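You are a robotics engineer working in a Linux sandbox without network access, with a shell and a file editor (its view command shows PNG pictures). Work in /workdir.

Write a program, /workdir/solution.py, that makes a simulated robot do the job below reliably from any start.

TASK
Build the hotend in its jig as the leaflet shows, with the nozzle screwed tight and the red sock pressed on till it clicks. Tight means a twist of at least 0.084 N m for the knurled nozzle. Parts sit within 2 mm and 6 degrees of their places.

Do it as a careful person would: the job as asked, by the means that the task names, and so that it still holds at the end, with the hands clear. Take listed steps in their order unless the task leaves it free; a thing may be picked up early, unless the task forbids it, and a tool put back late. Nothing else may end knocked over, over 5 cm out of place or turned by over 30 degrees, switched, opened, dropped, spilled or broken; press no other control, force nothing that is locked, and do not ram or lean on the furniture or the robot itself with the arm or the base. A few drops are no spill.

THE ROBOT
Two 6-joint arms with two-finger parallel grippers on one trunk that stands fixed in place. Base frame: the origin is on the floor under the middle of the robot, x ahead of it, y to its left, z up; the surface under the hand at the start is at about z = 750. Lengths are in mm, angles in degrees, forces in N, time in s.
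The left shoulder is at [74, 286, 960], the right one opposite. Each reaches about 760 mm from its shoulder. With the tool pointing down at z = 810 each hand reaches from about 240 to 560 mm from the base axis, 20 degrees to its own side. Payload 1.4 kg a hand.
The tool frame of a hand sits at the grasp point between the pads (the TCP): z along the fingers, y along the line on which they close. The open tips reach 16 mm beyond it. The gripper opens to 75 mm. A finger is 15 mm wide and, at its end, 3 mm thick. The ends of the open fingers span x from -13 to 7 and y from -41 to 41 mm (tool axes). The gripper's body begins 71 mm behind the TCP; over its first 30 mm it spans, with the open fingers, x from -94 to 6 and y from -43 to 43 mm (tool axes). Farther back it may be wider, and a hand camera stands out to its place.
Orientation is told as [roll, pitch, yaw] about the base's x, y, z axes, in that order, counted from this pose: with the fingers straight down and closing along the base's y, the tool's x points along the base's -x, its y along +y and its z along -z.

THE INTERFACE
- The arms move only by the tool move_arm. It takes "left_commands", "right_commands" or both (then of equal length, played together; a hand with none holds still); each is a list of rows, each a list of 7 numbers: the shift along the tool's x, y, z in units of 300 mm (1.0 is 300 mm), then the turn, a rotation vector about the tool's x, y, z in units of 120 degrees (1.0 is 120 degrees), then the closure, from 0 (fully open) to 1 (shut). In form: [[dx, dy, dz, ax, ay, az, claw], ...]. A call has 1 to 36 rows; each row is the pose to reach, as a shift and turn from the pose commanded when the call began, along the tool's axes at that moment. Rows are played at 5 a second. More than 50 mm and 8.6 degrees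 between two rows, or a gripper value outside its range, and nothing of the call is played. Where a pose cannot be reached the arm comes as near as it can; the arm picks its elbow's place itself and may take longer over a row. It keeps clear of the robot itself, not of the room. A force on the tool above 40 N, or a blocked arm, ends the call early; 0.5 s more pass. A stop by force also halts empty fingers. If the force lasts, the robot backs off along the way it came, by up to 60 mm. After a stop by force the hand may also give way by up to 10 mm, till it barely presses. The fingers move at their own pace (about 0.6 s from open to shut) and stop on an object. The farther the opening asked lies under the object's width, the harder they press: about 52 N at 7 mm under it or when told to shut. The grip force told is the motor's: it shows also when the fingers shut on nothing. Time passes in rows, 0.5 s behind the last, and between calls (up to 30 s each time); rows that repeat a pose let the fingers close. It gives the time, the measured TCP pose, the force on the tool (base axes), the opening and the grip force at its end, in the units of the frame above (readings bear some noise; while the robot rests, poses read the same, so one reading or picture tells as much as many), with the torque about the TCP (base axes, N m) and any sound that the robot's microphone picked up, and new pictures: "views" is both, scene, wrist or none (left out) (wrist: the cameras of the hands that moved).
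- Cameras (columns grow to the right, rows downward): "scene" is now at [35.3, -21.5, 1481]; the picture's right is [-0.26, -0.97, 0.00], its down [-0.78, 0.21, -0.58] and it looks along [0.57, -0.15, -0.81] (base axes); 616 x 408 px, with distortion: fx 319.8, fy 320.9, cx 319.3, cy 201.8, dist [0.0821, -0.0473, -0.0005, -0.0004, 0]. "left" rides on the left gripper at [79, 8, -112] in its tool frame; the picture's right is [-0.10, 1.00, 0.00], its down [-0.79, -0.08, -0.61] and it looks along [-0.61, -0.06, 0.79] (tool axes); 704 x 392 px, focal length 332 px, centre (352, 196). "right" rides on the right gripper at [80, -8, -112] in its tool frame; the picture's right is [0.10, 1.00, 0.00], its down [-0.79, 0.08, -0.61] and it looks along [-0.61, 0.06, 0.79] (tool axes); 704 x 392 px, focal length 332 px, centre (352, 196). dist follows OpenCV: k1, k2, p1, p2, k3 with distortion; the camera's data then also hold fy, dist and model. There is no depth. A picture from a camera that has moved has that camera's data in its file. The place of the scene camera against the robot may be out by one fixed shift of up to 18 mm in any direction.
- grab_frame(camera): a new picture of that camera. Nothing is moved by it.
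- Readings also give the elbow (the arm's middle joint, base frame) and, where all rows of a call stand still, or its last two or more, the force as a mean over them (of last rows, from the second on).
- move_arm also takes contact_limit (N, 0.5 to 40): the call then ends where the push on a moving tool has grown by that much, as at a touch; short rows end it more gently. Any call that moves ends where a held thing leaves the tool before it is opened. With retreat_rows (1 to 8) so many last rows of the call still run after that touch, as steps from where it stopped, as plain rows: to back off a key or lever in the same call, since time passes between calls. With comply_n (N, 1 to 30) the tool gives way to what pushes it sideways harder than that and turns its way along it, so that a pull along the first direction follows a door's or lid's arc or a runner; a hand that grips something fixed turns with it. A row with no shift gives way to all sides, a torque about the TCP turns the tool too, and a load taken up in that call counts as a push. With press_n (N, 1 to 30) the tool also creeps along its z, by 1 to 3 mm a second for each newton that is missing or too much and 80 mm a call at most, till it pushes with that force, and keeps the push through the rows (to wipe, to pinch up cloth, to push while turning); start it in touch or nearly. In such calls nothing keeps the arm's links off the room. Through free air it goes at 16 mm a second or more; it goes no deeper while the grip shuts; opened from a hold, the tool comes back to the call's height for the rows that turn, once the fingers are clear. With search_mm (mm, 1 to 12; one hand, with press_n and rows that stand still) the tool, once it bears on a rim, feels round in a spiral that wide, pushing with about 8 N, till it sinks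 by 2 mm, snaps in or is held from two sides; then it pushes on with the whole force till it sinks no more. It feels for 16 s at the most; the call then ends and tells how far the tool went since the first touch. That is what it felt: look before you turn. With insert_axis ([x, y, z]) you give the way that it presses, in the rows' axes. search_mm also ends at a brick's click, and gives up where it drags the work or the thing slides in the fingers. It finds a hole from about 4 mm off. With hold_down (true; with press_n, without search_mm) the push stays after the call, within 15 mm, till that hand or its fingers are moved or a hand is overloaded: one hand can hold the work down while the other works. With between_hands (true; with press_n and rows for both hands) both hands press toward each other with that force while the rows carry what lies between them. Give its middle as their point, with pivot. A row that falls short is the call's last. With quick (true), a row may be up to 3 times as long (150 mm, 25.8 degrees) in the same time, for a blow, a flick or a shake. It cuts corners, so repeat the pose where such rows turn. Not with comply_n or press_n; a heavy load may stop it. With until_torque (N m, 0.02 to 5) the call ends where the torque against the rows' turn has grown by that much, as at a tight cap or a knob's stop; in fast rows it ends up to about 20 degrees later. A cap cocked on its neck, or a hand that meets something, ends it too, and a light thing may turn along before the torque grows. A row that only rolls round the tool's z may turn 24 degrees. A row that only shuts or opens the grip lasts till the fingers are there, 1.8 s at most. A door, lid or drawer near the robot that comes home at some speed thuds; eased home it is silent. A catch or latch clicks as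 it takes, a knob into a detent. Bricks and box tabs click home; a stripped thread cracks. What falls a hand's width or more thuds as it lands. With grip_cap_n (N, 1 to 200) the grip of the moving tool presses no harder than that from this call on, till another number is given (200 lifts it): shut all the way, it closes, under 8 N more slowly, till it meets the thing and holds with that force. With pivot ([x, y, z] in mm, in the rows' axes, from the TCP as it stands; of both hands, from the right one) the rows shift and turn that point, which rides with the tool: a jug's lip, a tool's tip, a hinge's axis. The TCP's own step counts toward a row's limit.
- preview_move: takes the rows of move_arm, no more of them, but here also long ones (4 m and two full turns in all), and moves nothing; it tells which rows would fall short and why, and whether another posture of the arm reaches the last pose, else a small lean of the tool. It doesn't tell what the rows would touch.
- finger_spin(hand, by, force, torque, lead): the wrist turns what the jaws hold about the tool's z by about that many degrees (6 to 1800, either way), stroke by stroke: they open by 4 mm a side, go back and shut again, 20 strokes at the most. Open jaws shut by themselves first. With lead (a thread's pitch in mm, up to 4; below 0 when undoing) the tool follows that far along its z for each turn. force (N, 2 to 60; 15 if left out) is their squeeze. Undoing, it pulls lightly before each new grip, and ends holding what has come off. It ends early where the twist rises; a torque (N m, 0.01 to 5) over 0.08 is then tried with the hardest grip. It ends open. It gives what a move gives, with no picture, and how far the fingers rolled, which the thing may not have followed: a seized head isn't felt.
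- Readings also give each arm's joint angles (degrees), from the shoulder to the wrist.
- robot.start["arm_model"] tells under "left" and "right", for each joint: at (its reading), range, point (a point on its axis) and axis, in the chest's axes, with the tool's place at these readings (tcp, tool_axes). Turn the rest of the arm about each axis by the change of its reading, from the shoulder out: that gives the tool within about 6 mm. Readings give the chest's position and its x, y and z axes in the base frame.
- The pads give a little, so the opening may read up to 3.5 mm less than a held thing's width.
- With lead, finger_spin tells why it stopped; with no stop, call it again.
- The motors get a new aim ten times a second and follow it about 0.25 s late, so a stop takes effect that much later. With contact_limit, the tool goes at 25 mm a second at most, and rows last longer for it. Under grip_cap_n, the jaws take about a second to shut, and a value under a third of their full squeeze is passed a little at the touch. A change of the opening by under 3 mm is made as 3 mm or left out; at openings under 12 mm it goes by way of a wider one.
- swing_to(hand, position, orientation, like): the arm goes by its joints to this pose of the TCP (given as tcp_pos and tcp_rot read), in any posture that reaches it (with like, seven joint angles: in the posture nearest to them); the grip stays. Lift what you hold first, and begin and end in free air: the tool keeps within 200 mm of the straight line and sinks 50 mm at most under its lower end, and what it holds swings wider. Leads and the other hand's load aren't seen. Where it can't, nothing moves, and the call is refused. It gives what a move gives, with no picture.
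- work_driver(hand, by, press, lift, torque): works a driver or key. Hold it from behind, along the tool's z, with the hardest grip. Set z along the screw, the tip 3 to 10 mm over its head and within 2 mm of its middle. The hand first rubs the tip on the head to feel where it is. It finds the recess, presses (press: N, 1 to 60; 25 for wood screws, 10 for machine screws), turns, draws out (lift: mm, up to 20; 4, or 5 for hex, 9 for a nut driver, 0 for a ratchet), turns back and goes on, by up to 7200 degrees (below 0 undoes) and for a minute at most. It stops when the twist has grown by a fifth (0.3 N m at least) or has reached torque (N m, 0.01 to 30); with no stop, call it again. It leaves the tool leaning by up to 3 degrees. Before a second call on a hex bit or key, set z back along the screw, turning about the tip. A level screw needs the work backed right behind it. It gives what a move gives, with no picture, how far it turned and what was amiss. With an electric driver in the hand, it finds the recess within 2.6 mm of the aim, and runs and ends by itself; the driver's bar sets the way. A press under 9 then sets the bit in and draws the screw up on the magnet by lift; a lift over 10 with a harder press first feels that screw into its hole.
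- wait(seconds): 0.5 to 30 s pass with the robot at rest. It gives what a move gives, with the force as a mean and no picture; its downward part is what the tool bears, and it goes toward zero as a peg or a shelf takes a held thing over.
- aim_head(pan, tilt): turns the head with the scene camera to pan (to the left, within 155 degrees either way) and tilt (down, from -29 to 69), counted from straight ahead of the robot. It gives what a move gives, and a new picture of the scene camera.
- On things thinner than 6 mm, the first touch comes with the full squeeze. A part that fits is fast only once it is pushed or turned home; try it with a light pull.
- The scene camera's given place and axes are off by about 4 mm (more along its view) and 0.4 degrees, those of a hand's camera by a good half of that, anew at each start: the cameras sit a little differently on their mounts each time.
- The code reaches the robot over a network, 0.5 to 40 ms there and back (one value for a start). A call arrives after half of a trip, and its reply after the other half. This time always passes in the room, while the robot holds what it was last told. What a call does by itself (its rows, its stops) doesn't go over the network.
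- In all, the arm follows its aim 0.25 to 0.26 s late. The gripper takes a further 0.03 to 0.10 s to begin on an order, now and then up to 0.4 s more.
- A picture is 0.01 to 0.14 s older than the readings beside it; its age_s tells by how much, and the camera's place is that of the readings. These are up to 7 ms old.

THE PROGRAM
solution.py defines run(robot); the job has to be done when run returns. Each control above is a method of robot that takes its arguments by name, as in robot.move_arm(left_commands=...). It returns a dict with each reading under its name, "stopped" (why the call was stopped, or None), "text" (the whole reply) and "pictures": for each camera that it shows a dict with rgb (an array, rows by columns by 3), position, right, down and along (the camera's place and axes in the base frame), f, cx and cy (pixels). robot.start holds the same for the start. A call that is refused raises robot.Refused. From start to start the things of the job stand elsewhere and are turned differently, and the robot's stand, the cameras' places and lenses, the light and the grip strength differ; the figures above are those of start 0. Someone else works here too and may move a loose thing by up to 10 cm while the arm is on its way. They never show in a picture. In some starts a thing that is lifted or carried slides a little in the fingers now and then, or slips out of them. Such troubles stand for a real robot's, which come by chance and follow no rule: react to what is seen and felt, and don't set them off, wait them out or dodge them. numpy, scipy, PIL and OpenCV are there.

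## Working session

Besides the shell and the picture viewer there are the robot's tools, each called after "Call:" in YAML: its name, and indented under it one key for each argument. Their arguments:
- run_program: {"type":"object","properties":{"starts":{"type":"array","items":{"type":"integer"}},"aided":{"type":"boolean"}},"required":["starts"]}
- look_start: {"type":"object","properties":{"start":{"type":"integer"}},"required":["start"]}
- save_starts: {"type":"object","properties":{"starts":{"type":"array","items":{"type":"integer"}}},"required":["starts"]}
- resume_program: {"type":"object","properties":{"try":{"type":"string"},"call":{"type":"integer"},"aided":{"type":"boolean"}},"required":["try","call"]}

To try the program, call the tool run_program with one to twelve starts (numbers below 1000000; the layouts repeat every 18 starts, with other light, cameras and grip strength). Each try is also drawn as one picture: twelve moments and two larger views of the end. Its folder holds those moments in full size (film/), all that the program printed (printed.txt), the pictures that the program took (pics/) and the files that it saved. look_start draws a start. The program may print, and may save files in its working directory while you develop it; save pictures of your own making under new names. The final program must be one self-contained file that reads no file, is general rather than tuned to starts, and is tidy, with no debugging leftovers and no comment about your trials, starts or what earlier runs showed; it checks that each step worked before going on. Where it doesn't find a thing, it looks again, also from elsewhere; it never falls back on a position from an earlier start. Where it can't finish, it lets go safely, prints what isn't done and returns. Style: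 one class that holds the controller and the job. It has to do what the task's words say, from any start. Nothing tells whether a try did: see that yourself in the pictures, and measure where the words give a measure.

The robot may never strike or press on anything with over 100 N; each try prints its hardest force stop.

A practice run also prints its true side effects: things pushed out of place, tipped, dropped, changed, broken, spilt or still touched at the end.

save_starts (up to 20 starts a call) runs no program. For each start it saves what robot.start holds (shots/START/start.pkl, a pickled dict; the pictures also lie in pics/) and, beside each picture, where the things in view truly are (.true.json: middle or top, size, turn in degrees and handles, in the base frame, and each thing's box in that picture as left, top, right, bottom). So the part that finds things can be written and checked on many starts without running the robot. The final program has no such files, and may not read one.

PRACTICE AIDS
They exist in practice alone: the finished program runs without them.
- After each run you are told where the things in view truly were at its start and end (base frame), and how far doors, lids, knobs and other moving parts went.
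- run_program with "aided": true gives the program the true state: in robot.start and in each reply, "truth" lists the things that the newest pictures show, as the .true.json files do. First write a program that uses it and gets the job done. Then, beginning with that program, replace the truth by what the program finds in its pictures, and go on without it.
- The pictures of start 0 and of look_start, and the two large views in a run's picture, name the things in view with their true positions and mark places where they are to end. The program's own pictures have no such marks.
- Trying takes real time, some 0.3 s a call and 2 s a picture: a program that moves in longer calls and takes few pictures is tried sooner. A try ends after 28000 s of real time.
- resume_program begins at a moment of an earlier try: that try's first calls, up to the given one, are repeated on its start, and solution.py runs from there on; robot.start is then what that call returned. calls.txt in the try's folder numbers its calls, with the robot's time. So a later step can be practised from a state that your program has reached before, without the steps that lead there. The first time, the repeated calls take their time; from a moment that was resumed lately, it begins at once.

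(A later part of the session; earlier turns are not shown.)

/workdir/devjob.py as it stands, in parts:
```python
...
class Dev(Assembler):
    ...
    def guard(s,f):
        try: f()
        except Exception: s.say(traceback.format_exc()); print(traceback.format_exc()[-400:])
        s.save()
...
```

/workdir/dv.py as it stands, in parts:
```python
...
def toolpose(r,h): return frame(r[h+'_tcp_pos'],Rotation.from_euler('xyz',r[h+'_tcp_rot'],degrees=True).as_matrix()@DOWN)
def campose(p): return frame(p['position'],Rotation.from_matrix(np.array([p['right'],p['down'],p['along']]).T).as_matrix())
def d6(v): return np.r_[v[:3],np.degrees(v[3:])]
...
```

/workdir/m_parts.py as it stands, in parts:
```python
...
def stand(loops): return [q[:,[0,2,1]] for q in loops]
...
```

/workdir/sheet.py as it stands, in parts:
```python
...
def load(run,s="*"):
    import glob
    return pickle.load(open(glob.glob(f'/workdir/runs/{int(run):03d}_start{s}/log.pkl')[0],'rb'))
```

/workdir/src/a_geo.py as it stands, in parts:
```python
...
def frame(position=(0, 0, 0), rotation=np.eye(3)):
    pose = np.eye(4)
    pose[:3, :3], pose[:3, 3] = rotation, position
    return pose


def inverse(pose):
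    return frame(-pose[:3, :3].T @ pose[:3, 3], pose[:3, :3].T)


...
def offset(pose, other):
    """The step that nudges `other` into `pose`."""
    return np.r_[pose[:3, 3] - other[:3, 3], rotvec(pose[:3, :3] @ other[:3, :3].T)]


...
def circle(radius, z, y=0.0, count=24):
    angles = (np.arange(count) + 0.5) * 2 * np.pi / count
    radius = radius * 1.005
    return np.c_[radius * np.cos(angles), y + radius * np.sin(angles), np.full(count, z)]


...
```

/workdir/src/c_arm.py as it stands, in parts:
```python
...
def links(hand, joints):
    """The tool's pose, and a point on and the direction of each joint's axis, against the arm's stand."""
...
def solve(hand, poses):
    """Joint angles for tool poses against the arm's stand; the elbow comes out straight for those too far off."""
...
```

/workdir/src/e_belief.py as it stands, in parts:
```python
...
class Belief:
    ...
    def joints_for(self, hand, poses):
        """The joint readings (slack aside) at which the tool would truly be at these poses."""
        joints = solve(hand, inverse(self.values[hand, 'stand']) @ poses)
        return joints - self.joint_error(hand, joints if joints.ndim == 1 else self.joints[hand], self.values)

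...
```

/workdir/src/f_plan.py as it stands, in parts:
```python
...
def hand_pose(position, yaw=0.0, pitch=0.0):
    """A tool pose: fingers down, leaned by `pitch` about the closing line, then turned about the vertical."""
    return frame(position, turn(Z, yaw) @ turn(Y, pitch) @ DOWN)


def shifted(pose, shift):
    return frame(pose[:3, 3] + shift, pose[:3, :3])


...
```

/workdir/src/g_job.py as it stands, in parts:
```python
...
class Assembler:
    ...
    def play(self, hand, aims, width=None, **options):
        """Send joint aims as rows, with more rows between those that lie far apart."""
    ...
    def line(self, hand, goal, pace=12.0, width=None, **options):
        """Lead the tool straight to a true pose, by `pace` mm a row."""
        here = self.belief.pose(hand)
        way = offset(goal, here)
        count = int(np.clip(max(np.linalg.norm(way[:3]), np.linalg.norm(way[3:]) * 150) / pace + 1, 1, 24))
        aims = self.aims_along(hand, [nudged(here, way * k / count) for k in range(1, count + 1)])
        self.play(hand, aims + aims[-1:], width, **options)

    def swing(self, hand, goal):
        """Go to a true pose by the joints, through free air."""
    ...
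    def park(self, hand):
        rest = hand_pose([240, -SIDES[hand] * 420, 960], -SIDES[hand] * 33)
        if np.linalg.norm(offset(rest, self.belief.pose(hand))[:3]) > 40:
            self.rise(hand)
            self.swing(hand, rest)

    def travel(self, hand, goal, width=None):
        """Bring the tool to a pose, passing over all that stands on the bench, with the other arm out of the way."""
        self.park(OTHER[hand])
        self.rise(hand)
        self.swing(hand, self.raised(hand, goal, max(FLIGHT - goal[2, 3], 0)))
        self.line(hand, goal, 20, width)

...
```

Call:
run_program:
  starts: [1,20]
  aided: true

```text
start 1: the program ran to its end; ended at 408 s after 288 calls; force stops 0; side effects: none; picture: runs/010_start1/film.png
truly, at the start (base frame, mm): hotend jig middle [511.0, -311.0, 772.0], turned -22.0 degrees; finned cooler middle [493.0, -185.0, 778.0], turned 160.0 degrees; fan shroud middle [521.0, -125.0, 767.0], turned -75.0 degrees; small fan middle [534.0, -57.0, 769.0], turned -92.0 degrees; insulator ring middle [520.0, -6.0, 759.0], turned -92.0 degrees; heater core middle [556.0, 27.0, 762.0], turned -92.0 degrees; knurled nozzle middle [506.0, 112.0, 761.0], turned 134.0 degrees; silicone sock middle [556.0, 84.0, 765.0], turned -92.0 degrees; rough bracket middle [520.0, 420.0, 771.0], turned -90.0 degrees; reflow hot plate start button middle [552.0, 475.0, 778.0], slid to -0.0 (shut 0.0, open 3.0); pasted board middle [525.0, 300.0, 756.0], turned -86.0 degrees; battery cell middle [520.0, 225.0, 759.0], turned 0.0 degrees; battery cell middle [510.0, 190.0, 759.0], turned 0.0 degrees; hotend tray middle [534.0, -52.0, 763.0], turned -92.0 degrees; cell charger test button middle [630.0, 340.0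, 775.0], slid to -0.0 (shut 0.0, open 3.0); leaflet middle [676.0, -315.0, 919.0], turned -90.0 degrees
truly, at the end (base frame, mm): hotend jig middle [455.0, -338.0, 772.0], turned -19.0 degrees; finned cooler middle [493.0, -185.0, 778.0], turned 160.0 degrees; fan shroud middle [521.0, -125.0, 767.0], turned -75.0 degrees; small fan middle [534.0, -57.0, 769.0], turned -92.0 degrees; insulator ring middle [520.0, -6.0, 759.0], turned -92.0 degrees; heater core middle [556.0, 27.0, 762.0], turned -92.0 degrees; knurled nozzle middle [506.0, 112.0, 761.0], turned 134.0 degrees; silicone sock middle [556.0, 84.0, 765.0], turned -92.0 degrees; leaflet middle [676.0, -315.0, 919.0], turned -90.0 degrees; hotend tray middle [534.0, -52.0, 763.0], turned -92.0 degrees; spent carbon filter middle [761.0, -280.0, 887.0], turned -90.0 degrees; insert press knob middle [716.0, -70.0, 980.0], slid to -0.0 (shut 0.0, open 75.0); soldering iron cord middle [606.0, -478.0, 756.0]; rough bracket middle [520.0, 420.0, 771.0], turned -90.0 degrees; soldering iron middle [625.0, -540.0, 789.0], turned -90.0 degrees; iron rest middle [600.0, -540.0, 774.0], turned -90.0 degrees
truly, parts that move: reflow hot plate start button slides from 0 (shut) to 3 (open) mm: -0 at the start, -0 to -0 on the way, -0 at the end; cell charger test button slides from 0 (shut) to 3 (open) mm: -0 at the start, -0 to -0 on the way, -0 at the end; insert press knob slides from 0 (shut) to 75 (open) mm: -0 at the start, -0 to -0 on the way, -0 at the end; heat insert press power switch turns from -7 (shut) to 7 (open) degrees: -7 at the start, -7 to -7 on the way, -7 at the end
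calls 288 looks 0 real 651 cpu 5

start 20: the program ran to its end; ended at 408 s after 288 calls; force stops 0; side effects: none; picture: runs/010_start20/film.png
truly, at the start (base frame, mm): hotend jig middle [445.0, -193.0, 772.0], turned 167.0 degrees; finned cooler middle [479.0, -70.0, 779.0], turned -90.0 degrees; fan shroud middle [462.0, -1.0, 767.0], turned 83.0 degrees; small fan middle [479.0, 50.0, 769.0], turned -90.0 degrees; insulator ring middle [463.0, 100.0, 759.0], turned -90.0 degrees; heater core middle [441.0, 178.0, 762.0], turned -13.0 degrees; knurled nozzle middle [528.0, 102.0, 762.0], turned 179.0 degrees; silicone sock middle [493.0, 176.0, 765.0], turned 82.0 degrees; rough bracket middle [470.0, 520.0, 771.0], turned -90.0 degrees; pasted board middle [475.0, 400.0, 756.0], turned -86.0 degrees; battery cell middle [470.0, 325.0, 759.0], turned 0.0 degrees; battery cell middle [460.0, 290.0, 759.0], turned 0.0 degrees; leaflet middle [626.0, -215.0, 919.0], turned -90.0 degrees; cell charger test button middle [580.0, 440.0, 775.0], slid to -0.0 (shut 0.0, open 3.0); hotend tray middle [479.0, 55.0, 763.0], turned -90.0 degrees; test fan middle [569.0, 240.0, 792.0], turned to 0.0 degrees (shut 0.0, open 360.0)
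truly, at the end (base frame, mm): hotend jig middle [445.0, -193.0, 772.0], turned 167.0 degrees; finned cooler middle [479.0, -70.0, 779.0], turned -90.0 degrees; fan shroud middle [462.0, -1.0, 767.0], turned 83.0 degrees; small fan middle [479.0, 50.0, 769.0], turned -90.0 degrees; insulator ring middle [463.0, 100.0, 759.0], turned -90.0 degrees; heater core middle [441.0, 178.0, 762.0], turned -13.0 degrees; knurled nozzle middle [528.0, 102.0, 762.0], turned 179.0 degrees; silicone sock middle [493.0, 176.0, 765.0], turned 82.0 degrees; soldering iron cord middle [556.0, -378.0, 756.0]; leaflet middle [626.0, -215.0, 919.0], turned -90.0 degrees; soldering iron middle [575.0, -440.0, 789.0], turned -90.0 degrees; iron rest middle [550.0, -440.0, 774.0], turned -90.0 degrees; spent carbon filter middle [711.0, -180.0, 887.0], turned -90.0 degrees; hotend tray middle [479.0, 55.0, 763.0], turned -90.0 degrees; pasted board middle [475.0, 400.0, 756.0], turned -86.0 degrees; rough bracket middle [470.0, 520.0, 771.0], turned -90.0 degrees
truly, parts that move: cell charger test button slides from 0 (shut) to 3 (open) mm: -0 at the start, -0 to -0 on the way, -0 at the end; test fan turns from 0 (shut) to 360 (open) degrees: 0 at the start, 0 to 0 on the way, 0 at the end; insert press knob slides from 0 (shut) to 75 (open) mm: -0 at the start, -0 to -0 on the way, -0 at the end
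calls 288 looks 0 real 639 cpu 5
```

```bash
cd /workdir; cat > plt.py <<'EOF'
import numpy as np,cv2
def scatter(series,xr,yr,title='',W=330,H=250,grid=(.5,.25)):
    im=np.full((H,W,3),255,np.uint8); P=lambda x,y:(int((x-xr[0])/(xr[1]-xr[0])*W),int(H-(y-yr[0])/(yr[1]-yr[0])*H))
    for g in np.arange(np.ceil(xr[0]/grid[0])*grid[0],xr[1],grid[0]): cv2.line(im,P(g,yr[0]),P(g,yr[1]),(0,0,0) if abs(g)<1e-6 else (225,)*3)
    for g in np.arange(np.ceil(yr[0]/grid[1])*grid[1],yr[1],grid[1]): cv2.line(im,P(xr[0],g),P(xr[1],g),(0,0,0) if abs(g)<1e-6 else (225,)*3)
    for (x,y),c in zip(series,[(0,0,220),(0,160,0),(220,0,0),(0,160,220),(200,0,200),(120,120,0),(0,0,0)]):
        for a,b in zip(x,y): cv2.circle(im,P(a,b),2,c,-1)
    cv2.putText(im,title,(3,14),0,.45,(0,0,0),1); cv2.rectangle(im,(0,0),(W-1,H-1),(0,0,0)); return im
def grid(ims,n):
    ims=list(ims)+[np.full_like(ims[0],255)]*(-len(ims)%n); cv2.imwrite('/workdir/v/a.png',np.vstack([np.hstack(ims[i:i+n]) for i in range(0,len(ims),n)]))
EOF
python3 - <<'EOF'
import pickle,numpy as np
from plt import *
ims=[]
for s in (1,20):
    D=pickle.load(open(f'runs/010_start{s}/fric.pkl','rb'))
    n=np.array([d[0] for d in D]); a0,p0,a,p1,p2=(np.degrees([d[k] for d in D]) for k in range(1,6))
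    print('creep',np.abs(p2-p1)[::10].max(0).round(3))
    for J in range(6):
        ims.append(scatter([((a-p0)[n==m,J],(a-p1)[n==m,J]) for m in(1,3,6)],(-3,3),(-1.25,1.25),f's{s} J{J+1} x=aim-p0 y=lag',W=400,H=230))
grid(ims,3)
EOF
```

```text
creep [0.058 0.079 0.159 0.124 0.112 0.088]
creep [0.053 0.071 0.131 0.139 0.019 0.085]
```

View /workdir/v/a.png

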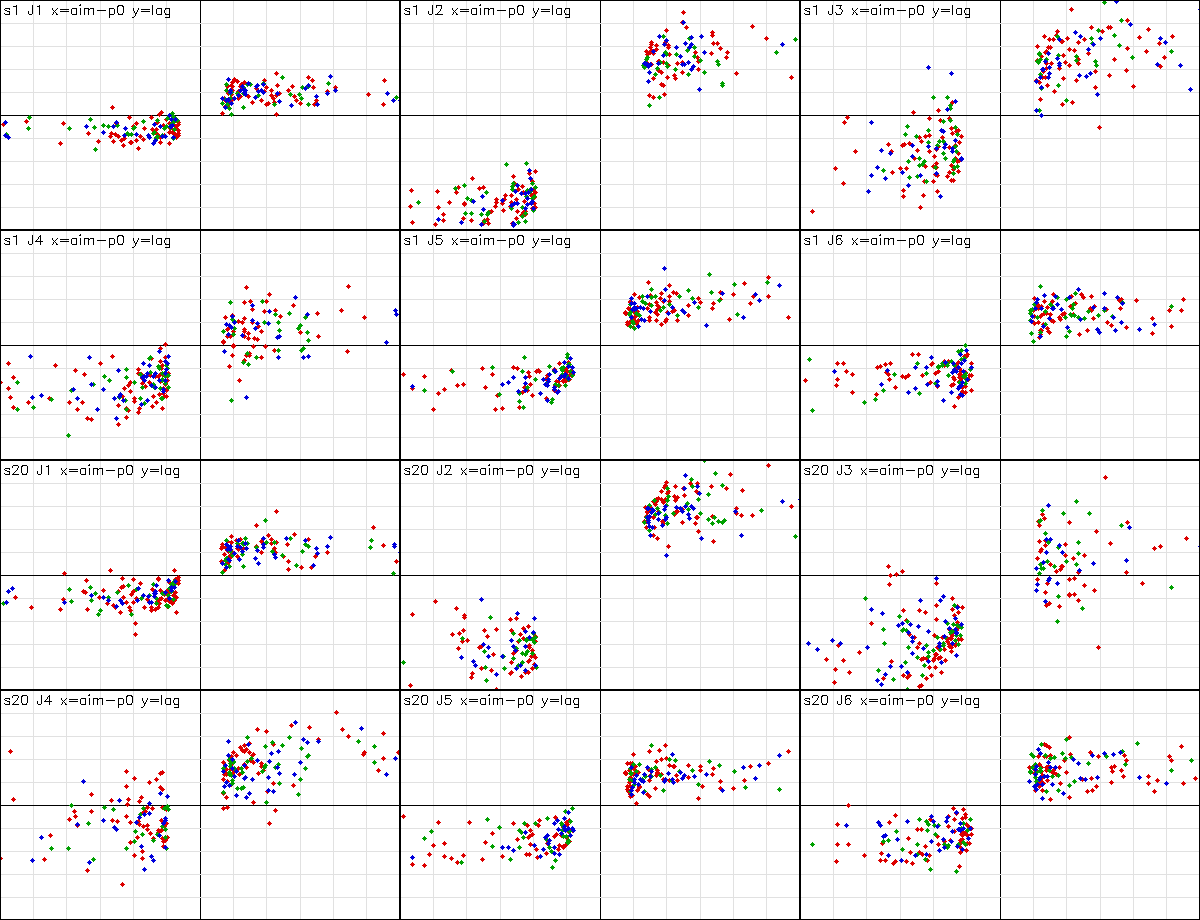

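```bash
cd /workdir; python3 - <<'EOF'
import pickle,numpy as np
from plt import *
np.set_printoptions(precision=2,suppress=True,linewidth=200)
ims=[]
for s in (1,20):
    D=pickle.load(open(f'runs/010_start{s}/fric.pkl','rb'))
    n=np.array([d[0] for d in D]); a0,p0,a,p1,p2=(np.degrees([d[k] for d in D]) for k in range(1,6))
    sg=np.sign(a-p0); lag=a-p1; R=[]
    for J in range(6):
        A=np.c_[sg[:,J],np.ones(len(n))]; c=np.linalg.lstsq(A,lag[:,J],rcond=None)[0]; r=lag[:,J]-A@c; R.append(r)
        A2=np.c_[A,sg,a-a0,a-a.mean(0)]; c2=np.linalg.lstsq(A2,lag[:,J],rcond=None)[0]
        print(s,J+1,c,'sd %.3f'%r.std(),'autocorr',np.array([np.corrcoef(r[k:],r[:-k])[0,1] for k in(1,2,5,10)]),'sd2 %.3f'%(lag[:,J]-A2@c2).std(),c2[-6:])
        if J<4: ims.append(scatter([(np.arange(260)[sg[:,J]==m],r[sg[:,J]==m]) for m in(1,-1)],(0,260),(-.75,.75),f's{s} J{J+1} resid vs call',W=600,H=170,grid=(20,.25)))
    print(np.corrcoef(R))
grid(ims,2)
EOF
```

```text
1 1 [0.2  0.03] sd 0.091 autocorr [0.14 0.03 0.1  0.15] sd2 0.088 [-0.    0.   -0.01  0.01 -0.   -0.  ]
1 2 [ 0.8  -0.17] sd 0.183 autocorr [0.28 0.23 0.21 0.17] sd2 0.153 [ 0.02 -0.01  0.02 -0.01  0.   -0.  ]
1 3 [0.51 0.11] sd 0.269 autocorr [0.25 0.21 0.28 0.26] sd2 0.234 [-0.02  0.04 -0.03  0.02 -0.01 -0.02]
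1 4 [ 0.29 -0.14] sd 0.208 autocorr [0.01 0.13 0.08 0.08] sd2 0.193 [ 0.   -0.01  0.01 -0.01  0.    0.01]
1 5 [0.4  0.02] sd 0.132 autocorr [-0.03 -0.05  0.   -0.  ] sd2 0.121 [ 0.   -0.01 -0.   -0.    0.01 -0.  ]
1 6 [0.33 0.01] sd 0.136 autocorr [0.11 0.1  0.02 0.12] sd2 0.130 [ 0.    0.   -0.    0.   -0.01  0.  ]
[[ 1.   -0.1   0.05 -0.05  0.43  0.45]
 [-0.1   1.   -0.63  0.47  0.    0.03]
 [ 0.05 -0.63  1.   -0.64 -0.04 -0.02]
 [-0.05  0.47 -0.64  1.    0.04  0.04]
 [ 0.43  0.   -0.04  0.04  1.    0.32]
 [ 0.45  0.03 -0.02  0.04  0.32  1.  ]]
20 1 [0.24 0.02] sd 0.114 autocorr [ 0.25  0.14 -0.17  0.07] sd2 0.107 [-0.01 -0.    0.    0.01 -0.01 -0.  ]
20 2 [ 0.77 -0.03] sd 0.205 autocorr [ 0.24  0.08  0.06 -0.02] sd2 0.197 [-0.   -0.01 -0.01 -0.01 -0.    0.  ]
20 3 [ 0.46 -0.28] sd 0.329 autocorr [0.28 0.08 0.06 0.07] sd2 0.317 [-0.01  0.    0.01 -0.   -0.   -0.  ]
20 4 [0.32 0.12] sd 0.250 autocorr [0.15 0.03 0.09 0.01] sd2 0.230 [ 0.01  0.   -0.01  0.02  0.   -0.  ]
20 5 [ 0.34 -0.02] sd 0.134 autocorr [ 0.   -0.05 -0.07 -0.02] sd2 0.122 [-0.    0.    0.    0.    0.01  0.  ]
20 6 [0.36 0.01] sd 0.152 autocorr [ 0.1   0.07 -0.02 -0.01] sd2 0.144 [-0.01  0.   -0.    0.01 -0.01 -0.  ]
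[[ 1.   -0.11  0.13 -0.09  0.46  0.46]
 [-0.11  1.   -0.66  0.49 -0.08 -0.05]
 [ 0.13 -0.66  1.   -0.77  0.09  0.06]
 [-0.09  0.49 -0.77  1.   -0.1  -0.03]
 [ 0.46 -0.08  0.09 -0.1   1.    0.32]
 [ 0.46 -0.05  0.06 -0.03  0.32  1.  ]]
```

View /workdir/v/a.png

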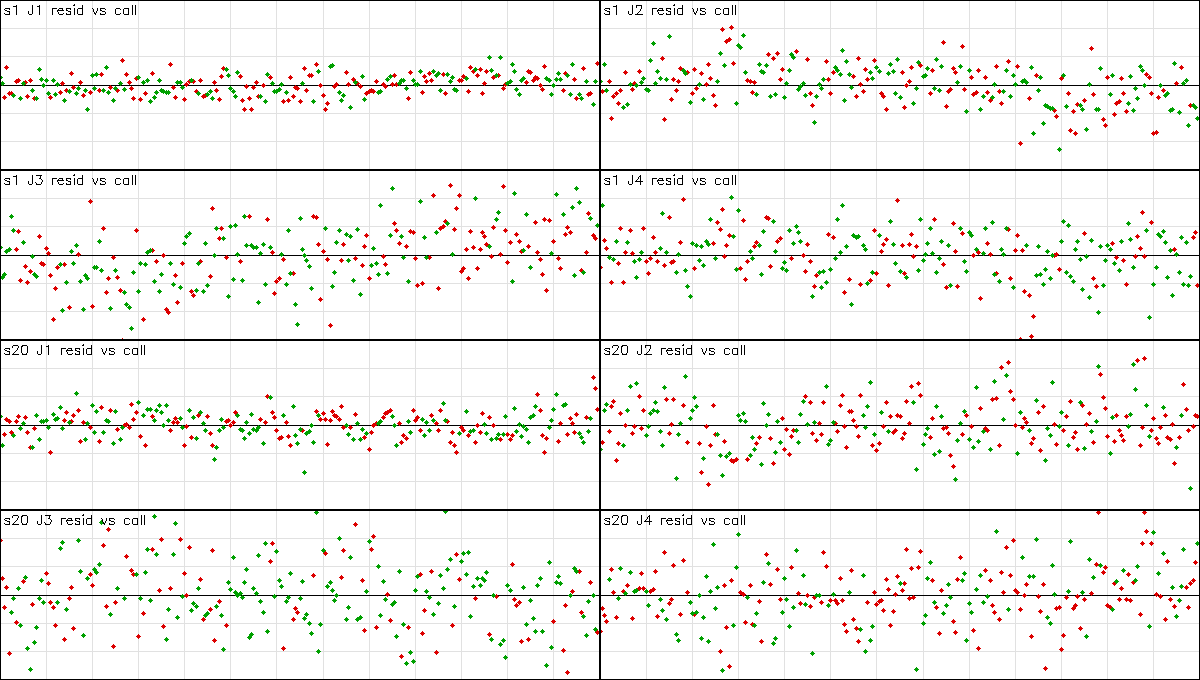

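```bash
cd /workdir; cat sheet.py | head -12; python3 - <<'EOF'
from dv import *
L=load('005',2) if 0 else pickle.load(open('runs/005_start2/log.pkl','rb'))
print(type(L),len(L),L[0].keys() if isinstance(L[0],dict) else type(L[0]))
EOF
python3 - <<'EOF'
from dv import *
for s in (1,20):
    D=pickle.load(open(f'runs/010_start{s}/fric.pkl','rb'))
    a0,p0,a,p1,p2=(np.array([d[k] for d in D]) for k in range(1,6)); sg=np.sign(a-p0); lag=a-p1
    R=np.array([lag[:,J]-np.c_[sg[:,J],np.ones(len(a))]@np.linalg.lstsq(np.c_[sg[:,J],np.ones(len(a))],lag[:,J],rcond=None)[0] for J in range(6)]).T
    C=np.array([d6(offset(links('right',p+r)[0],links('right',p)[0])) for p,r in zip(p1,R)])
    print(C.std(0)); print(np.corrcoef(C.T))
    print('wait diffs',np.array([d6(offset(links('right',q)[0],links('right',p)[0])) for p,q in zip(p1[::10],p2[::10])])[:12])
EOF
```

```text
import pickle,cv2,numpy as np,sys
def sheet(ims,cols,out):
    h=max(i.shape[0] for i in ims); w=max(i.shape[1] for i in ims)
    ims=[cv2.copyMakeBorder(i,0,h-i.shape[0],0,w-i.shape[1],0) for i in ims]
    while len(ims)%cols: ims.append(np.zeros_like(ims[0]))
    cv2.imwrite(out,np.vstack([np.hstack(ims[i:i+cols]) for i in range(0,len(ims),cols)]))
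def get(log,i,cam=None,crop=None,z=1):
    P=log[i]['pictures']; cam=cam or [c for c in P if c!='scene'][0]
    im=P[cam]['rgb'][:,:,::-1]
    if cam!='scene': im=im[::-1,::-1]
    if crop: im=im[crop[1]:crop[3],crop[0]:crop[2]]
    im=cv2.resize(np.ascontiguousarray(im),None,fx=z,fy=z,interpolation=cv2.INTER_CUBIC)
<class 'list'> 132 dict_keys(['stopped', 'text', 'time', 'left_tcp_pos', 'left_tcp_rot', 'left_force', 'left_torque', 'left_width', 'left_finger_force', 'left_joint angles', 'left_elbow', 'right_tcp_pos', 'right_tcp_rot', 'right_force', 'right_torque', 'right_width', 'right_finger_force', 'right_joint angles', 'right_elbow', 'chest position', 'chest axes', 'head pan, tilt', 'truth', 'pictures', 'arm_model'])
[1.01 0.66 1.07 0.12 0.23 0.13]
[[ 1.    0.12  0.52  0.15 -0.72 -0.01]
 [ 0.12  1.    0.18  0.27 -0.22  0.18]
 [ 0.52  0.18  1.    0.17 -0.72  0.05]
 [ 0.15  0.27  0.17  1.   -0.18  0.09]
 [-0.72 -0.22 -0.72 -0.18  1.   -0.08]
 [-0.01  0.18  0.05  0.09 -0.08  1.  ]]
wait diffs [[-0.   -0.1   0.2  -0.    0.   -0.  ]
 [ 0.2   0.    0.3   0.01 -0.1   0.  ]
 [-0.1  -0.1   0.1  -0.    0.   -0.1 ]
 [-0.2  -0.1  -0.    0.   -0.   -0.1 ]
 [-0.1  -0.   -0.2  -0.    0.   -0.  ]
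 [ 0.2  -0.1   0.1   0.   -0.    0.  ]
 [ 0.2  -0.    0.3   0.01 -0.1  -0.  ]
 [ 0.2  -0.1   0.3   0.    0.    0.  ]
 [ 0.3  -0.4   0.4   0.   -0.1  -0.1 ]
 [ 0.1  -0.1   0.    0.   -0.    0.  ]
 [ 0.2  -0.1   0.1  -0.   -0.   -0.1 ]
 [ 0.1  -0.    0.1  -0.    0.   -0.  ]]
[1.04 0.77 1.18 0.13 0.22 0.14]
[[ 1.    0.    0.5   0.18 -0.6  -0.05]
 [ 0.    1.    0.08  0.13 -0.11  0.21]
 [ 0.5   0.08  1.    0.2  -0.64 -0.  ]
 [ 0.18  0.13  0.2   1.   -0.14 -0.01]
 [-0.6  -0.11 -0.64 -0.14  1.    0.  ]
 [-0.05  0.21 -0.   -0.01  0.    1.  ]]
wait diffs [[-0.1  -0.1   0.   -0.   -0.    0.  ]
 [-0.1  -0.1   0.    0.   -0.   -0.1 ]
 [-0.1  -0.1  -0.    0.   -0.    0.  ]
 [-0.2  -0.1  -0.2  -0.    0.    0.  ]
 [-0.1  -0.1  -0.   -0.    0.   -0.  ]
 [-0.1  -0.2  -0.3  -0.   -0.   -0.  ]
 [-0.1  -0.    0.   -0.02  0.1  -0.  ]
 [-0.1  -0.2  -0.   -0.01  0.1   0.  ]
 [-0.2   0.   -0.2  -0.01  0.1  -0.  ]
 [ 0.2   0.2   0.3   0.    0.    0.  ]
 [ 0.1   0.1   0.2   0.   -0.    0.  ]
 [ 0.2  -0.1   0.1   0.01 -0.1  -0.  ]]
```

```bash
cd /workdir; python3 - <<'EOF'
from dv import *
for s in (2,5):
    L=pickle.load(open(f'runs/005_start{s}/log.pkl','rb'))
    st=L[0]; h='right'; stand=frame(np.array(st['arm_model'][h]['point'][0])*[1,1,0]+st['chest position'])
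    E=[];C=[];K=[]
    for r in L:
        if h+'_tcp_pos' not in r: continue
        q=np.radians(np.delete(r[h+'_joint angles'],2)); T=toolpose(r,h)
        E.append(np.degrees(solve(h,inverse(stand)@T)-q)); C.append(d6(offset(T,stand@links(h,q)[0])))
        p=r.get('pictures',{}).get(h)
        if p: K.append(d6(offset(inverse(T)@campose(p),np.eye(4))))
    E,C,K=map(np.array,(E,C,K)); print(len(E),'joint diff',E.mean(0),E.std(0)); print('cart',C.mean(0),C.std(0)); print('cam vs tcp',len(K),K.std(0))
print({k:v for k,v in p.items() if k!='rgb'}); print(L[30]['text'][:900])
EOF
```

```text
132 joint diff [ 0.    0.03  0.03 -0.06  0.   -0.  ] [0.03 0.05 0.06 0.06 0.04 0.04]
cart [ 0.02  0.03 -0.31 -0.    0.    0.  ] [0.23 0.21 0.22 0.04 0.06 0.04]
cam vs tcp 27 [0.26 0.35 0.18 0.06 0.05 0.03]
132 joint diff [-0.   -0.01  0.08 -0.08 -0.   -0.  ] [0.03 0.05 0.07 0.05 0.03 0.04]
cart [-0.11 -0.02 -0.3   0.   -0.01 -0.  ] [0.26 0.19 0.25 0.03 0.05 0.05]
cam vs tcp 27 [0.34 0.2  0.14 0.07 0.04 0.04]Traceback (most recent call last):
  File "<stdin>", line 13, in <module>
AttributeError: 'NoneType' object has no attribute 'items'
```

```bash
cd /workdir; cat > solution.py <<'EOF'
import sys; sys.path.insert(0,'/workdir')
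from devjob import *
def run(robot):
    j=Dev(robot); D={}
    def main():
        h='right'; j.park('left'); j.swing(h,hand_pose([480,-230,880],5,-15)); B=j.aim[h].copy(); A=B+np.radians([1.5,-2,-2,2,2,2])
        rec=lambda tag: D.setdefault(tag,[]).append((j.aim[h].copy(),j.belief.joints[h].copy(),j.reply[h+'_force'],j.reply['time']))
        for tag,n,hold in(('n3h1',3,1),('n3h10',3,10),('n12h1',12,1)):
            for k in range(8):
                j.play(h,[A,A]); j.play(h,list(np.linspace(A,B,n+1)[1:])+[B]*hold); rec(tag)
        for k in range(10): j.play(h,[B]*3); rec('hold')
        for k in range(25): j.play(h,[B-np.radians([.04*(k+1),0,0,0,0,0])]*2); rec('j1')
        B=j.aim[h].copy()
        for k in range(20): j.play(h,[B-np.radians([0,0,0,.06*(k+1),.06*(k+1),0])]*2); rec('j45')
    j.guard(main); pickle.dump(D,open('fric.pkl','wb'))
EOF
```

```text
(no output)
```

Call:
run_program:
  starts: [20]
  aided: true

```text
start 20: the program ran to its end; ended at 140 s after 105 calls; force stops 0; side effects: none; picture: runs/011_start20/film.png
truly, at the start (base frame, mm): hotend jig middle [445.0, -193.0, 772.0], turned 167.0 degrees; finned cooler middle [479.0, -70.0, 779.0], turned -90.0 degrees; fan shroud middle [462.0, -1.0, 767.0], turned 83.0 degrees; small fan middle [479.0, 50.0, 769.0], turned -90.0 degrees; insulator ring middle [463.0, 100.0, 759.0], turned -90.0 degrees; heater core middle [441.0, 178.0, 762.0], turned -13.0 degrees; knurled nozzle middle [528.0, 102.0, 762.0], turned 179.0 degrees; silicone sock middle [493.0, 176.0, 765.0], turned 82.0 degrees; rough bracket middle [470.0, 520.0, 771.0], turned -90.0 degrees; pasted board middle [475.0, 400.0, 756.0], turned -86.0 degrees; battery cell middle [470.0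, 325.0, 759.0], turned 0.0 degrees; battery cell middle [460.0, 290.0, 759.0], turned 0.0 degrees; leaflet middle [626.0, -215.0, 919.0], turned -90.0 degrees; cell charger test button middle [580.0, 440.0, 775.0], slid to -0.0 (shut 0.0, open 3.0); hotend tray middle [479.0, 55.0, 763.0], turned -90.0 degrees; test fan middle [569.0, 240.0, 792.0], turned to 0.0 degrees (shut 0.0, open 360.0)
truly, at the end (base frame, mm): hotend jig middle [445.0, -193.0, 772.0], turned 167.0 degrees; finned cooler middle [479.0, -70.0, 779.0], turned -90.0 degrees; fan shroud middle [462.0, -1.0, 767.0], turned 83.0 degrees; small fan middle [479.0, 50.0, 769.0], turned -90.0 degrees; insulator ring middle [463.0, 100.0, 759.0], turned -90.0 degrees; heater core middle [441.0, 178.0, 762.0], turned -13.0 degrees; knurled nozzle middle [528.0, 102.0, 762.0], turned 179.0 degrees; silicone sock middle [493.0, 176.0, 765.0], turned 82.0 degrees; leaflet middle [626.0, -215.0, 919.0], turned -90.0 degrees; soldering iron cord middle [556.0, -378.0, 756.0]; spent carbon filter middle [711.0, -180.0, 887.0], turned -90.0 degrees; soldering iron middle [575.0, -440.0, 789.0], turned -90.0 degrees; iron rest middle [550.0, -440.0, 774.0], turned -90.0 degrees; hotend tray middle [479.0, 55.0, 763.0], turned -90.0 degrees; pasted board middle [475.0, 400.0, 756.0], turned -86.0 degrees; rough bracket middle [470.0, 520.0, 771.0], turned -90.0 degrees
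truly, parts that move: cell charger test button slides from 0 (shut) to 3 (open) mm: -0 at the start, -0 to -0 on the way, -0 at the end; test fan turns from 0 (shut) to 360 (open) degrees: 0 at the start, 0 to 0 on the way, 0 at the end; insert press knob slides from 0 (shut) to 75 (open) mm: -0 at the start, -0 to -0 on the way, -0 at the end
calls 105 looks 0 real 210 cpu 3
```

```bash
cd /workdir; python3 - <<'EOF'
from dv import *
D=pickle.load(open('runs/011_start20/fric.pkl','rb'))
for t,v in D.items():
    a,p=(np.array([d[k] for d in v]) for k in (0,1)); C=np.array([d6(offset(links('right',q)[0],links('right',b)[0])) for b,q in zip(a,p)])
    print(t,'lag',np.degrees(a-p).mean(0),'sd',np.degrees(a-p).std(0),'cart sd',C.std(0))
    if t=='hold': print(np.degrees(a-p)[[0,3,6,9]])
    if t=='j1': print(np.degrees(p-p[0])[:,0],'\n',np.degrees(p-p[0])[-1])
    if t=='j45': print(np.degrees(p-p[0])[:,1:5].T)
EOF
```

```text
n3h1 lag [-0.34  0.8   0.41 -0.38 -0.41 -0.43] sd [0.11 0.21 0.37 0.22 0.08 0.1 ] cart sd [0.92 0.82 0.8  0.07 0.1  0.09]
n3h10 lag [-0.33  0.87  0.23 -0.22 -0.49 -0.44] sd [0.12 0.15 0.26 0.2  0.13 0.17] cart sd [0.42 0.76 0.57 0.09 0.1  0.12]
n12h1 lag [-0.3   0.77  0.13 -0.   -0.5  -0.35] sd [0.09 0.15 0.2  0.16 0.17 0.12] cart sd [0.52 0.47 1.02 0.14 0.17 0.08]
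hold lag [-0.24  0.84  0.04  0.09 -0.47 -0.39] sd [0.01 0.03 0.05 0.04 0.01 0.03] cart sd [0.22 0.11 0.17 0.   0.05 0.04]
[[-0.26  0.83  0.11  0.08 -0.46 -0.33]
 [-0.24  0.86 -0.01  0.17 -0.48 -0.41]
 [-0.23  0.84  0.03  0.05 -0.47 -0.4 ]
 [-0.22  0.85 -0.05  0.12 -0.47 -0.39]]
j1 lag [-0.23  0.4  -0.07 -0.03 -0.29 -0.12] sd [0.08 0.17 0.14 0.12 0.14 0.12] cart sd [0.34 0.35 0.66 0.11 0.16 0.12]
[ 0.    0.   -0.08 -0.08 -0.11 -0.12 -0.12 -0.24 -0.24 -0.24 -0.41 -0.59 -0.59 -0.61 -0.73 -0.73 -0.7  -0.7  -0.72 -0.81 -0.81 -0.81 -0.88 -0.88 -0.93] 
 [-0.93  0.65 -0.47  0.4  -0.23 -0.31]
j45 lag [-0.19  0.22 -0.03 -0.25 -0.45 -0.06] sd [0.05 0.02 0.1  0.15 0.18 0.03] cart sd [0.55 0.67 0.41 0.19 0.12 0.07]
[[ 0.    0.    0.   -0.   -0.03 -0.02 -0.02 -0.01 -0.03 -0.02 -0.02  0.   -0.01 -0.    0.01  0.01  0.01  0.03 -0.04 -0.06]
 [ 0.    0.    0.    0.02  0.05  0.07  0.04  0.05  0.08  0.07  0.07  0.13  0.15  0.17  0.15  0.15  0.15  0.11  0.33  0.4 ]
 [ 0.    0.    0.   -0.13 -0.15 -0.17 -0.14 -0.16 -0.18 -0.18 -0.18 -0.67 -0.68 -0.7  -0.7  -0.69 -0.69 -0.68 -1.17 -1.32]
 [ 0.    0.    0.   -0.3  -0.3  -0.3  -0.29 -0.29 -0.39 -0.4  -0.4  -0.45 -0.46 -0.47 -0.46 -0.45 -0.45 -0.45 -1.06 -1.03]]
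```

```bash
cd /workdir; tail -16 runs/009_start4/log.txt | cut -c1-230
```

```text
#48 t=63 move_ r [ 526.2 -281.4  808.5] ypr=[-12.5 -30.4   0.4] F=[-3  0  4] w=27.7 g=22  
      ERR cooler [  0.4  -1.3  -0.1  -0.1   0.4 180. ]
   #49 cooler 0.69 moved [-0.  0.  0.  0. -0.  0.] vs truth [-1.2 -3.4 -3.1] yaw 78.0/78.0 tilt 0.3/1
   #49 jig 0.63 moved [-0.  0.  0.  0.  0. -0.] vs truth [-0.4 -3.7  0.4] yaw -102.0/-102.0 tilt 0.1/0
      ERR cooler [  0.2  -0.4   0.3   0.    0.1 180. ]
#50 t=82 move_ r [ 525.8 -283.   804.5] ypr=[-13.8 -37.7   1.1] F=[-2  0 10] w=27.7 g=21 {'press_n': 8, 'search_mm': 3, 'insert_axis': [0.5092502384713986, -0.007204080197806584, 0.8605883428476857]}  the right tool went since the
      ERR cooler [  1.9   4.3  -3.1   0.6 -11.  178.7]
   #51 cooler 0.34 moved [ 0.  0. -0.  0. -0.  0.] vs truth [-0.1 -5.5 -5.3] yaw 77.1/78.0 tilt 7.0/0
   #51 jig 0.57 moved [-0.1 -0.   0.   0.   0.  -0. ] vs truth [-0.5 -3.7  0.4] yaw -102.0/-102.0 tilt 0.1/0
      ERR cooler [  0.1   6.4  -1.3   1.1 -11.7 178.8]
#52 t=84 move_ r [ 527.5 -281.8  806.3] ypr=[-14.  -38.2   1.5] F=[ 0  0 10] w=27.7 g=22  
      ERR cooler [ -0.1   6.3  -1.2   1.1 -11.8 178.8]
#53 t=84 move_ r [ 519.3 -281.8  798. ] ypr=[-14.6 -36.6   1.5] F=[-2  0  8] w=37.6 g=0  
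   #54 cooler 0.48 moved [-0.  0.  0. -0. -0.  0.] vs truth [ -6.9  -4.1 -11.9] yaw 76.6/78.0 tilt 6.0/0
   #54 jig 0.60 moved [ 0.1 -0.   0.   0.   0.   0. ] vs truth [-0.4 -3.7  0.4] yaw -102.0/-102.0 tilt 0.1/0
#55 t=87 move_ r [ 439.  -279.9  837.6] ypr=[-13.1 -29.3  -1.2] F=[ 0 -1 -3] w=37.6 g=0  
```

```bash
cd /workdir
cat > solution.py <<'EOF'
import sys; sys.path.insert(0,'/workdir')
from devjob import *
def run(robot):
    j=Dev(robot); D=[]
    def main():
      for h,P,yaw,pitch in(('right',[330,-100,0],30,-5),('right',[340,-110,0],80,-40),('left',[340,0,0],-40,-25)):
        T=hand_pose([*P[:2],800],yaw,pitch); j.travel(h,T,0)
        rec=lambda tag: D.append((h,tag,j.aim[h].copy(),j.belief.joints[h].copy(),j.reply[h+'_force'],j.reply[h+'_torque'],j.reply['text']))
        go=lambda d: (j.play(h,[j.belief.joints_for(h,shifted(T,d))]*3),rec(d))
        z=-20
        while z>-75:
            z-=4; go(np.array([0,0,z]))
            if j.reply[h+'_force'][2]>20 or j.reply['stopped']: break
        for d in([5,0,0],[10,0,0],[-10,0,0],[0,0,0],[0,5,0],[0,10,0],[0,-10,0],[0,0,0],[0,0,4],[0,0,8],[0,0,12],[0,0,16],[0,0,30]): go(np.array([0,0,z])+d)
    j.guard(main); pickle.dump(D,open('fric.pkl','wb'))
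EOF
```

```text
(no output)
```

Call:
run_program:
  starts: [19]
  aided: true

```text
start 19: the program ran to its end; ended at 92 s after 78 calls; force stops 0; side effects: none; picture: runs/012_start19/film.png
truly, at the start (base frame, mm): hotend jig middle [511.0, -311.0, 772.0], turned -22.0 degrees; finned cooler middle [493.0, -185.0, 778.0], turned 160.0 degrees; fan shroud middle [521.0, -125.0, 767.0], turned -75.0 degrees; small fan middle [534.0, -57.0, 769.0], turned -92.0 degrees; insulator ring middle [520.0, -6.0, 759.0], turned -92.0 degrees; heater core middle [556.0, 27.0, 762.0], turned -92.0 degrees; knurled nozzle middle [506.0, 112.0, 761.0], turned 134.0 degrees; silicone sock middle [556.0, 84.0, 765.0], turned -92.0 degrees; battery cell middle [510.0, 190.0, 759.0], turned 0.0 degrees; hotend tray middle [534.0, -52.0, 763.0], turned -92.0 degrees; battery cell middle [520.0, 225.0, 759.0], turned 0.0 degrees; leaflet middle [676.0, -315.0, 919.0], turned -90.0 degrees; test fan middle [619.0, 140.0, 792.0], turned to 0.0 degrees (shut 0.0, open 360.0); pasted board middle [525.0, 300.0, 756.0], turned -86.0 degrees; insert press knob middle [716.0, -70.0, 980.0], slid to -0.0 (shut 0.0, open 75.0)
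truly, at the end (base frame, mm): hotend jig middle [511.0, -311.0, 772.0], turned -22.0 degrees; finned cooler middle [493.0, -185.0, 778.0], turned 160.0 degrees; fan shroud middle [521.0, -125.0, 767.0], turned -75.0 degrees; small fan middle [534.0, -57.0, 769.0], turned -92.0 degrees; insulator ring middle [520.0, -6.0, 759.0], turned -92.0 degrees; heater core middle [556.0, 27.0, 762.0], turned -92.0 degrees; knurled nozzle middle [506.0, 112.0, 761.0], turned 134.0 degrees; silicone sock middle [556.0, 84.0, 765.0], turned -92.0 degrees; hotend tray middle [534.0, -52.0, 763.0], turned -92.0 degrees; test fan middle [619.0, 140.0, 792.0], turned to 0.0 degrees (shut 0.0, open 360.0); pasted board middle [525.0, 300.0, 756.0], turned -86.0 degrees; bench power supply volts dial middle [699.0, 172.0, 825.0], turned to 0.0 degrees (shut 0.0, open 180.0); bench power supply power switch middle [703.0, 190.0, 778.0], turned to -7.0 degrees (shut -7.0, open 7.0); soldering iron middle [625.0, -540.0, 789.0], turned -90.0 degrees; soldering iron cord middle [606.0, -478.0, 756.0]; iron rest middle [600.0, -540.0, 774.0], turned -90.0 degrees
truly, parts that move: test fan turns from 0 (shut) to 360 (open) degrees: 0 at the start, 0 to 0 on the way, 0 at the end; insert press knob slides from 0 (shut) to 75 (open) mm: -0 at the start, -0 to -0 on the way, -0 at the end; reflow hot plate start button slides from 0 (shut) to 3 (open) mm: -0 at the start, -0 to -0 on the way, -0 at the end; cell charger test button slides from 0 (shut) to 3 (open) mm: -0 at the start, -0 to -0 on the way, -0 at the end; bench power supply volts dial turns from 0 (shut) to 180 (open) degrees: 0 at the start, 0 to 0 on the way, 0 at the end; bench power supply power switch turns from -7 (shut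) to 7 (open) degrees: -7 at the start, -7 to -7 on the way, -7 at the end
calls 78 looks 0 real 156 cpu 2
```

```bash
cd /workdir; python3 - <<'EOF'
from dv import *
from plt import *
D=pickle.load(open('runs/012_start19/fric.pkl','rb')); R=[]
for h,d,a,q,F,M,txt in D:
    T,P,A=links(h,q); tau=np.array([np.dot(np.cross(T[:3,3]-p,F)/1000+M,ax) for p,ax in zip(P,A)]); R.append((np.degrees(a-q),-tau,h=='left'))
    if len(R)<26: print(d,(T[:3,3]).round(1),np.round(F,1),np.degrees(a-q).round(1))
E,tau,L=(np.array([r[k] for r in R]) for k in range(3)); ims=[]
for J in range(6):
    c=np.polyfit(E[:,J],tau[:,J],1); print(J+1,c,(tau[:,J]-np.polyval(c,E[:,J])).std()); m=np.abs(E[:,J]).max()*1.1; t=np.abs(tau[:,J]).max()*1.1
    ims.append(scatter([(E[L==k,J],tau[L==k,J]) for k in(0,1)],(-m,m),(-t,t),f'J{J+1}',grid=(1,1)))
grid(ims,3); print(D[5][-1][:600])
EOF
```

```text
[  0   0 -24] [ 271.9  199.6 -178.7] [-0.7  0.6  2.2] [ 0.3  0.8  0.6 -0.7  0.1  0.4]
[  0   0 -28] [ 272.   200.  -182.3] [-0.1  0.3  1. ] [ 0.2  0.8  0.7 -0.8  0.1  0.3]
[  0   0 -32] [ 271.6  200.  -188. ] [ 0.9 -0.1  1.3] [ 0.2  0.6  0.6 -0.6  0.1  0.3]
[  0   0 -36] [ 271.3  200.8 -192.1] [-0.7  0.4  1.2] [ 0.   0.6  0.5 -0.5  0.1  0.1]
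[  0   0 -40] [ 271.6  201.  -193.4] [-0.3 -0.1  3.7] [ 0.   1.   0.7 -1.   0.1  0.2]
[  0   0 -44] [ 271.7  200.8 -193.7] [-0.1 -0.6  7.1] [ 0.1  1.5  0.9 -1.7  0.1  0.2]
[  0   0 -48] [ 271.8  200.6 -193.9] [-1.  -0.4  9.4] [ 0.1  2.1  1.  -2.4  0.1  0.1]
[  0   0 -52] [ 271.7  200.7 -194.1] [-0.3 -0.8 11.6] [ 0.1  2.6  1.2 -3.2  0.1  0.2]
[  0   0 -56] [ 271.6  200.7 -194.3] [-2.2 -2.3 15. ] [ 0.1  3.2  1.2 -3.9  0.1  0.2]
[  0   0 -60] [ 271.6  200.7 -194.5] [-3.3 -1.5 16. ] [ 0.1  3.8  1.3 -4.6  0.1  0.2]
[  0   0 -64] [ 271.8  200.5 -195. ] [-4.6 -3.4 20.5] [ 0.1  4.4  1.4 -5.2  0.1  0.1]
[  5   0 -64] [ 272.5  199.8 -195.1] [-3.5 -1.8 18. ] [-0.2  4.5  1.  -5.5  0.  -0.3]
[ 10   0 -64] [ 273.1  199.7 -195.3] [-5.5 -2.  18.5] [-0.3  4.2  1.2 -6.5  0.6 -0.4]
[-10   0 -64] [ 270.5  201.9 -194.9] [ 3.5 -0.2 20. ] [ 0.7  3.9  2.5 -5.   0.   0.8]
[  0   0 -64] [ 271.5  200.8 -195.3] [-3.5 -3.  18.2] [ 0.   4.6  0.9 -4.6 -0.1 -0.1]
[  0   5 -64] [ 271.2  201.7 -195. ] [-2.1 -3.4 17.7] [ 0.5  4.5  1.1 -5.4 -0.   0.5]
[  0  10 -64] [ 271.   202.6 -195.2] [-3.6 -3.9 18.8] [ 0.7  4.3  1.1 -6.  -0.6  0.8]
[  0 -10 -64] [ 272.7  199.  -195. ] [ 0.7  2.2 19.3] [-0.5  3.9  2.4 -5.3  0.9 -0.6]
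[  0   0 -64] [ 271.5  201.  -195. ] [-3.4 -4.2 19.2] [ 0.4  4.5  1.2 -4.9  0.9  0.5]
[  0   0 -60] [ 271.6  201.  -194.7] [-3.1 -2.8 16.2] [ 0.4  3.9  1.1 -4.3  0.8  0.5]
[  0   0 -56] [ 271.6  200.9 -194.6] [-1.7 -2.9 14.6] [ 0.4  3.3  1.1 -3.6  0.8  0.5]
[  0   0 -52] [ 271.5  201.  -194.4] [-0.4 -2.1 13.2] [ 0.4  2.7  1.  -2.9  0.8  0.5]
[  0   0 -48] [ 271.5  200.9 -194.2] [-0.7 -1.5 10.6] [ 0.4  2.1  0.8 -2.2  0.8  0.5]
[  0   0 -34] [ 271.4  201.3 -193.3] [ 2.  -0.1  1.9] [0.3 0.1 0.4 0.2 0.7 0.4]
[  0   0 -24] [ 281.4  191.7 -179. ] [ 1.4 -0.1  2.9] [-0.   1.   0.2 -0.5  0.2  0.2]
1 [1.19 0.04] 0.31838825190269854
2 [1.27 0.2 ] 0.753146833967446
3 [1.45 0.08] 0.568130842986191
4 [0.23 0.15] 0.49708691691612183
5 [0.16 0.01] 0.186207994949086
6 [0.17 0.01] 0.0683652503531754
time: 11.2
left_tcp_pos: [240.5, 420.1, 957.5]
left_tcp_rot: [0.6, 0.5, 33.1]
left_force: [2.8, 1.3, 1.4]
left_mean force: [3.02, 1.06, 1.08]
left_torque: [0.09, 0.04, 0.01]
left_width: 74.9
left_finger_force: 0.1
left_joint angles: [-33.3, -1.7, 0.0, 111.5, 70.7, 90.6, -0.1]
left_elbow: [70.1, 307.1, 1224.0]
right_tcp_pos: [331.8, -99.2, 766.3]
right_tcp_rot: [0.1, -5.4, 30.1]
right_force: [-0.1, -0.6, 7.1]
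right_mean force: [0.09, -0.52, 7.34]
right_torque: [-0.03, 0.07, 0.01]
right_width: 0.0
right_finger_force: 38.3
right_joint angles: [35.9, 34.8, 0.0, 110.6, 29.3, 90.4, 5.8]
right_elbow:
```

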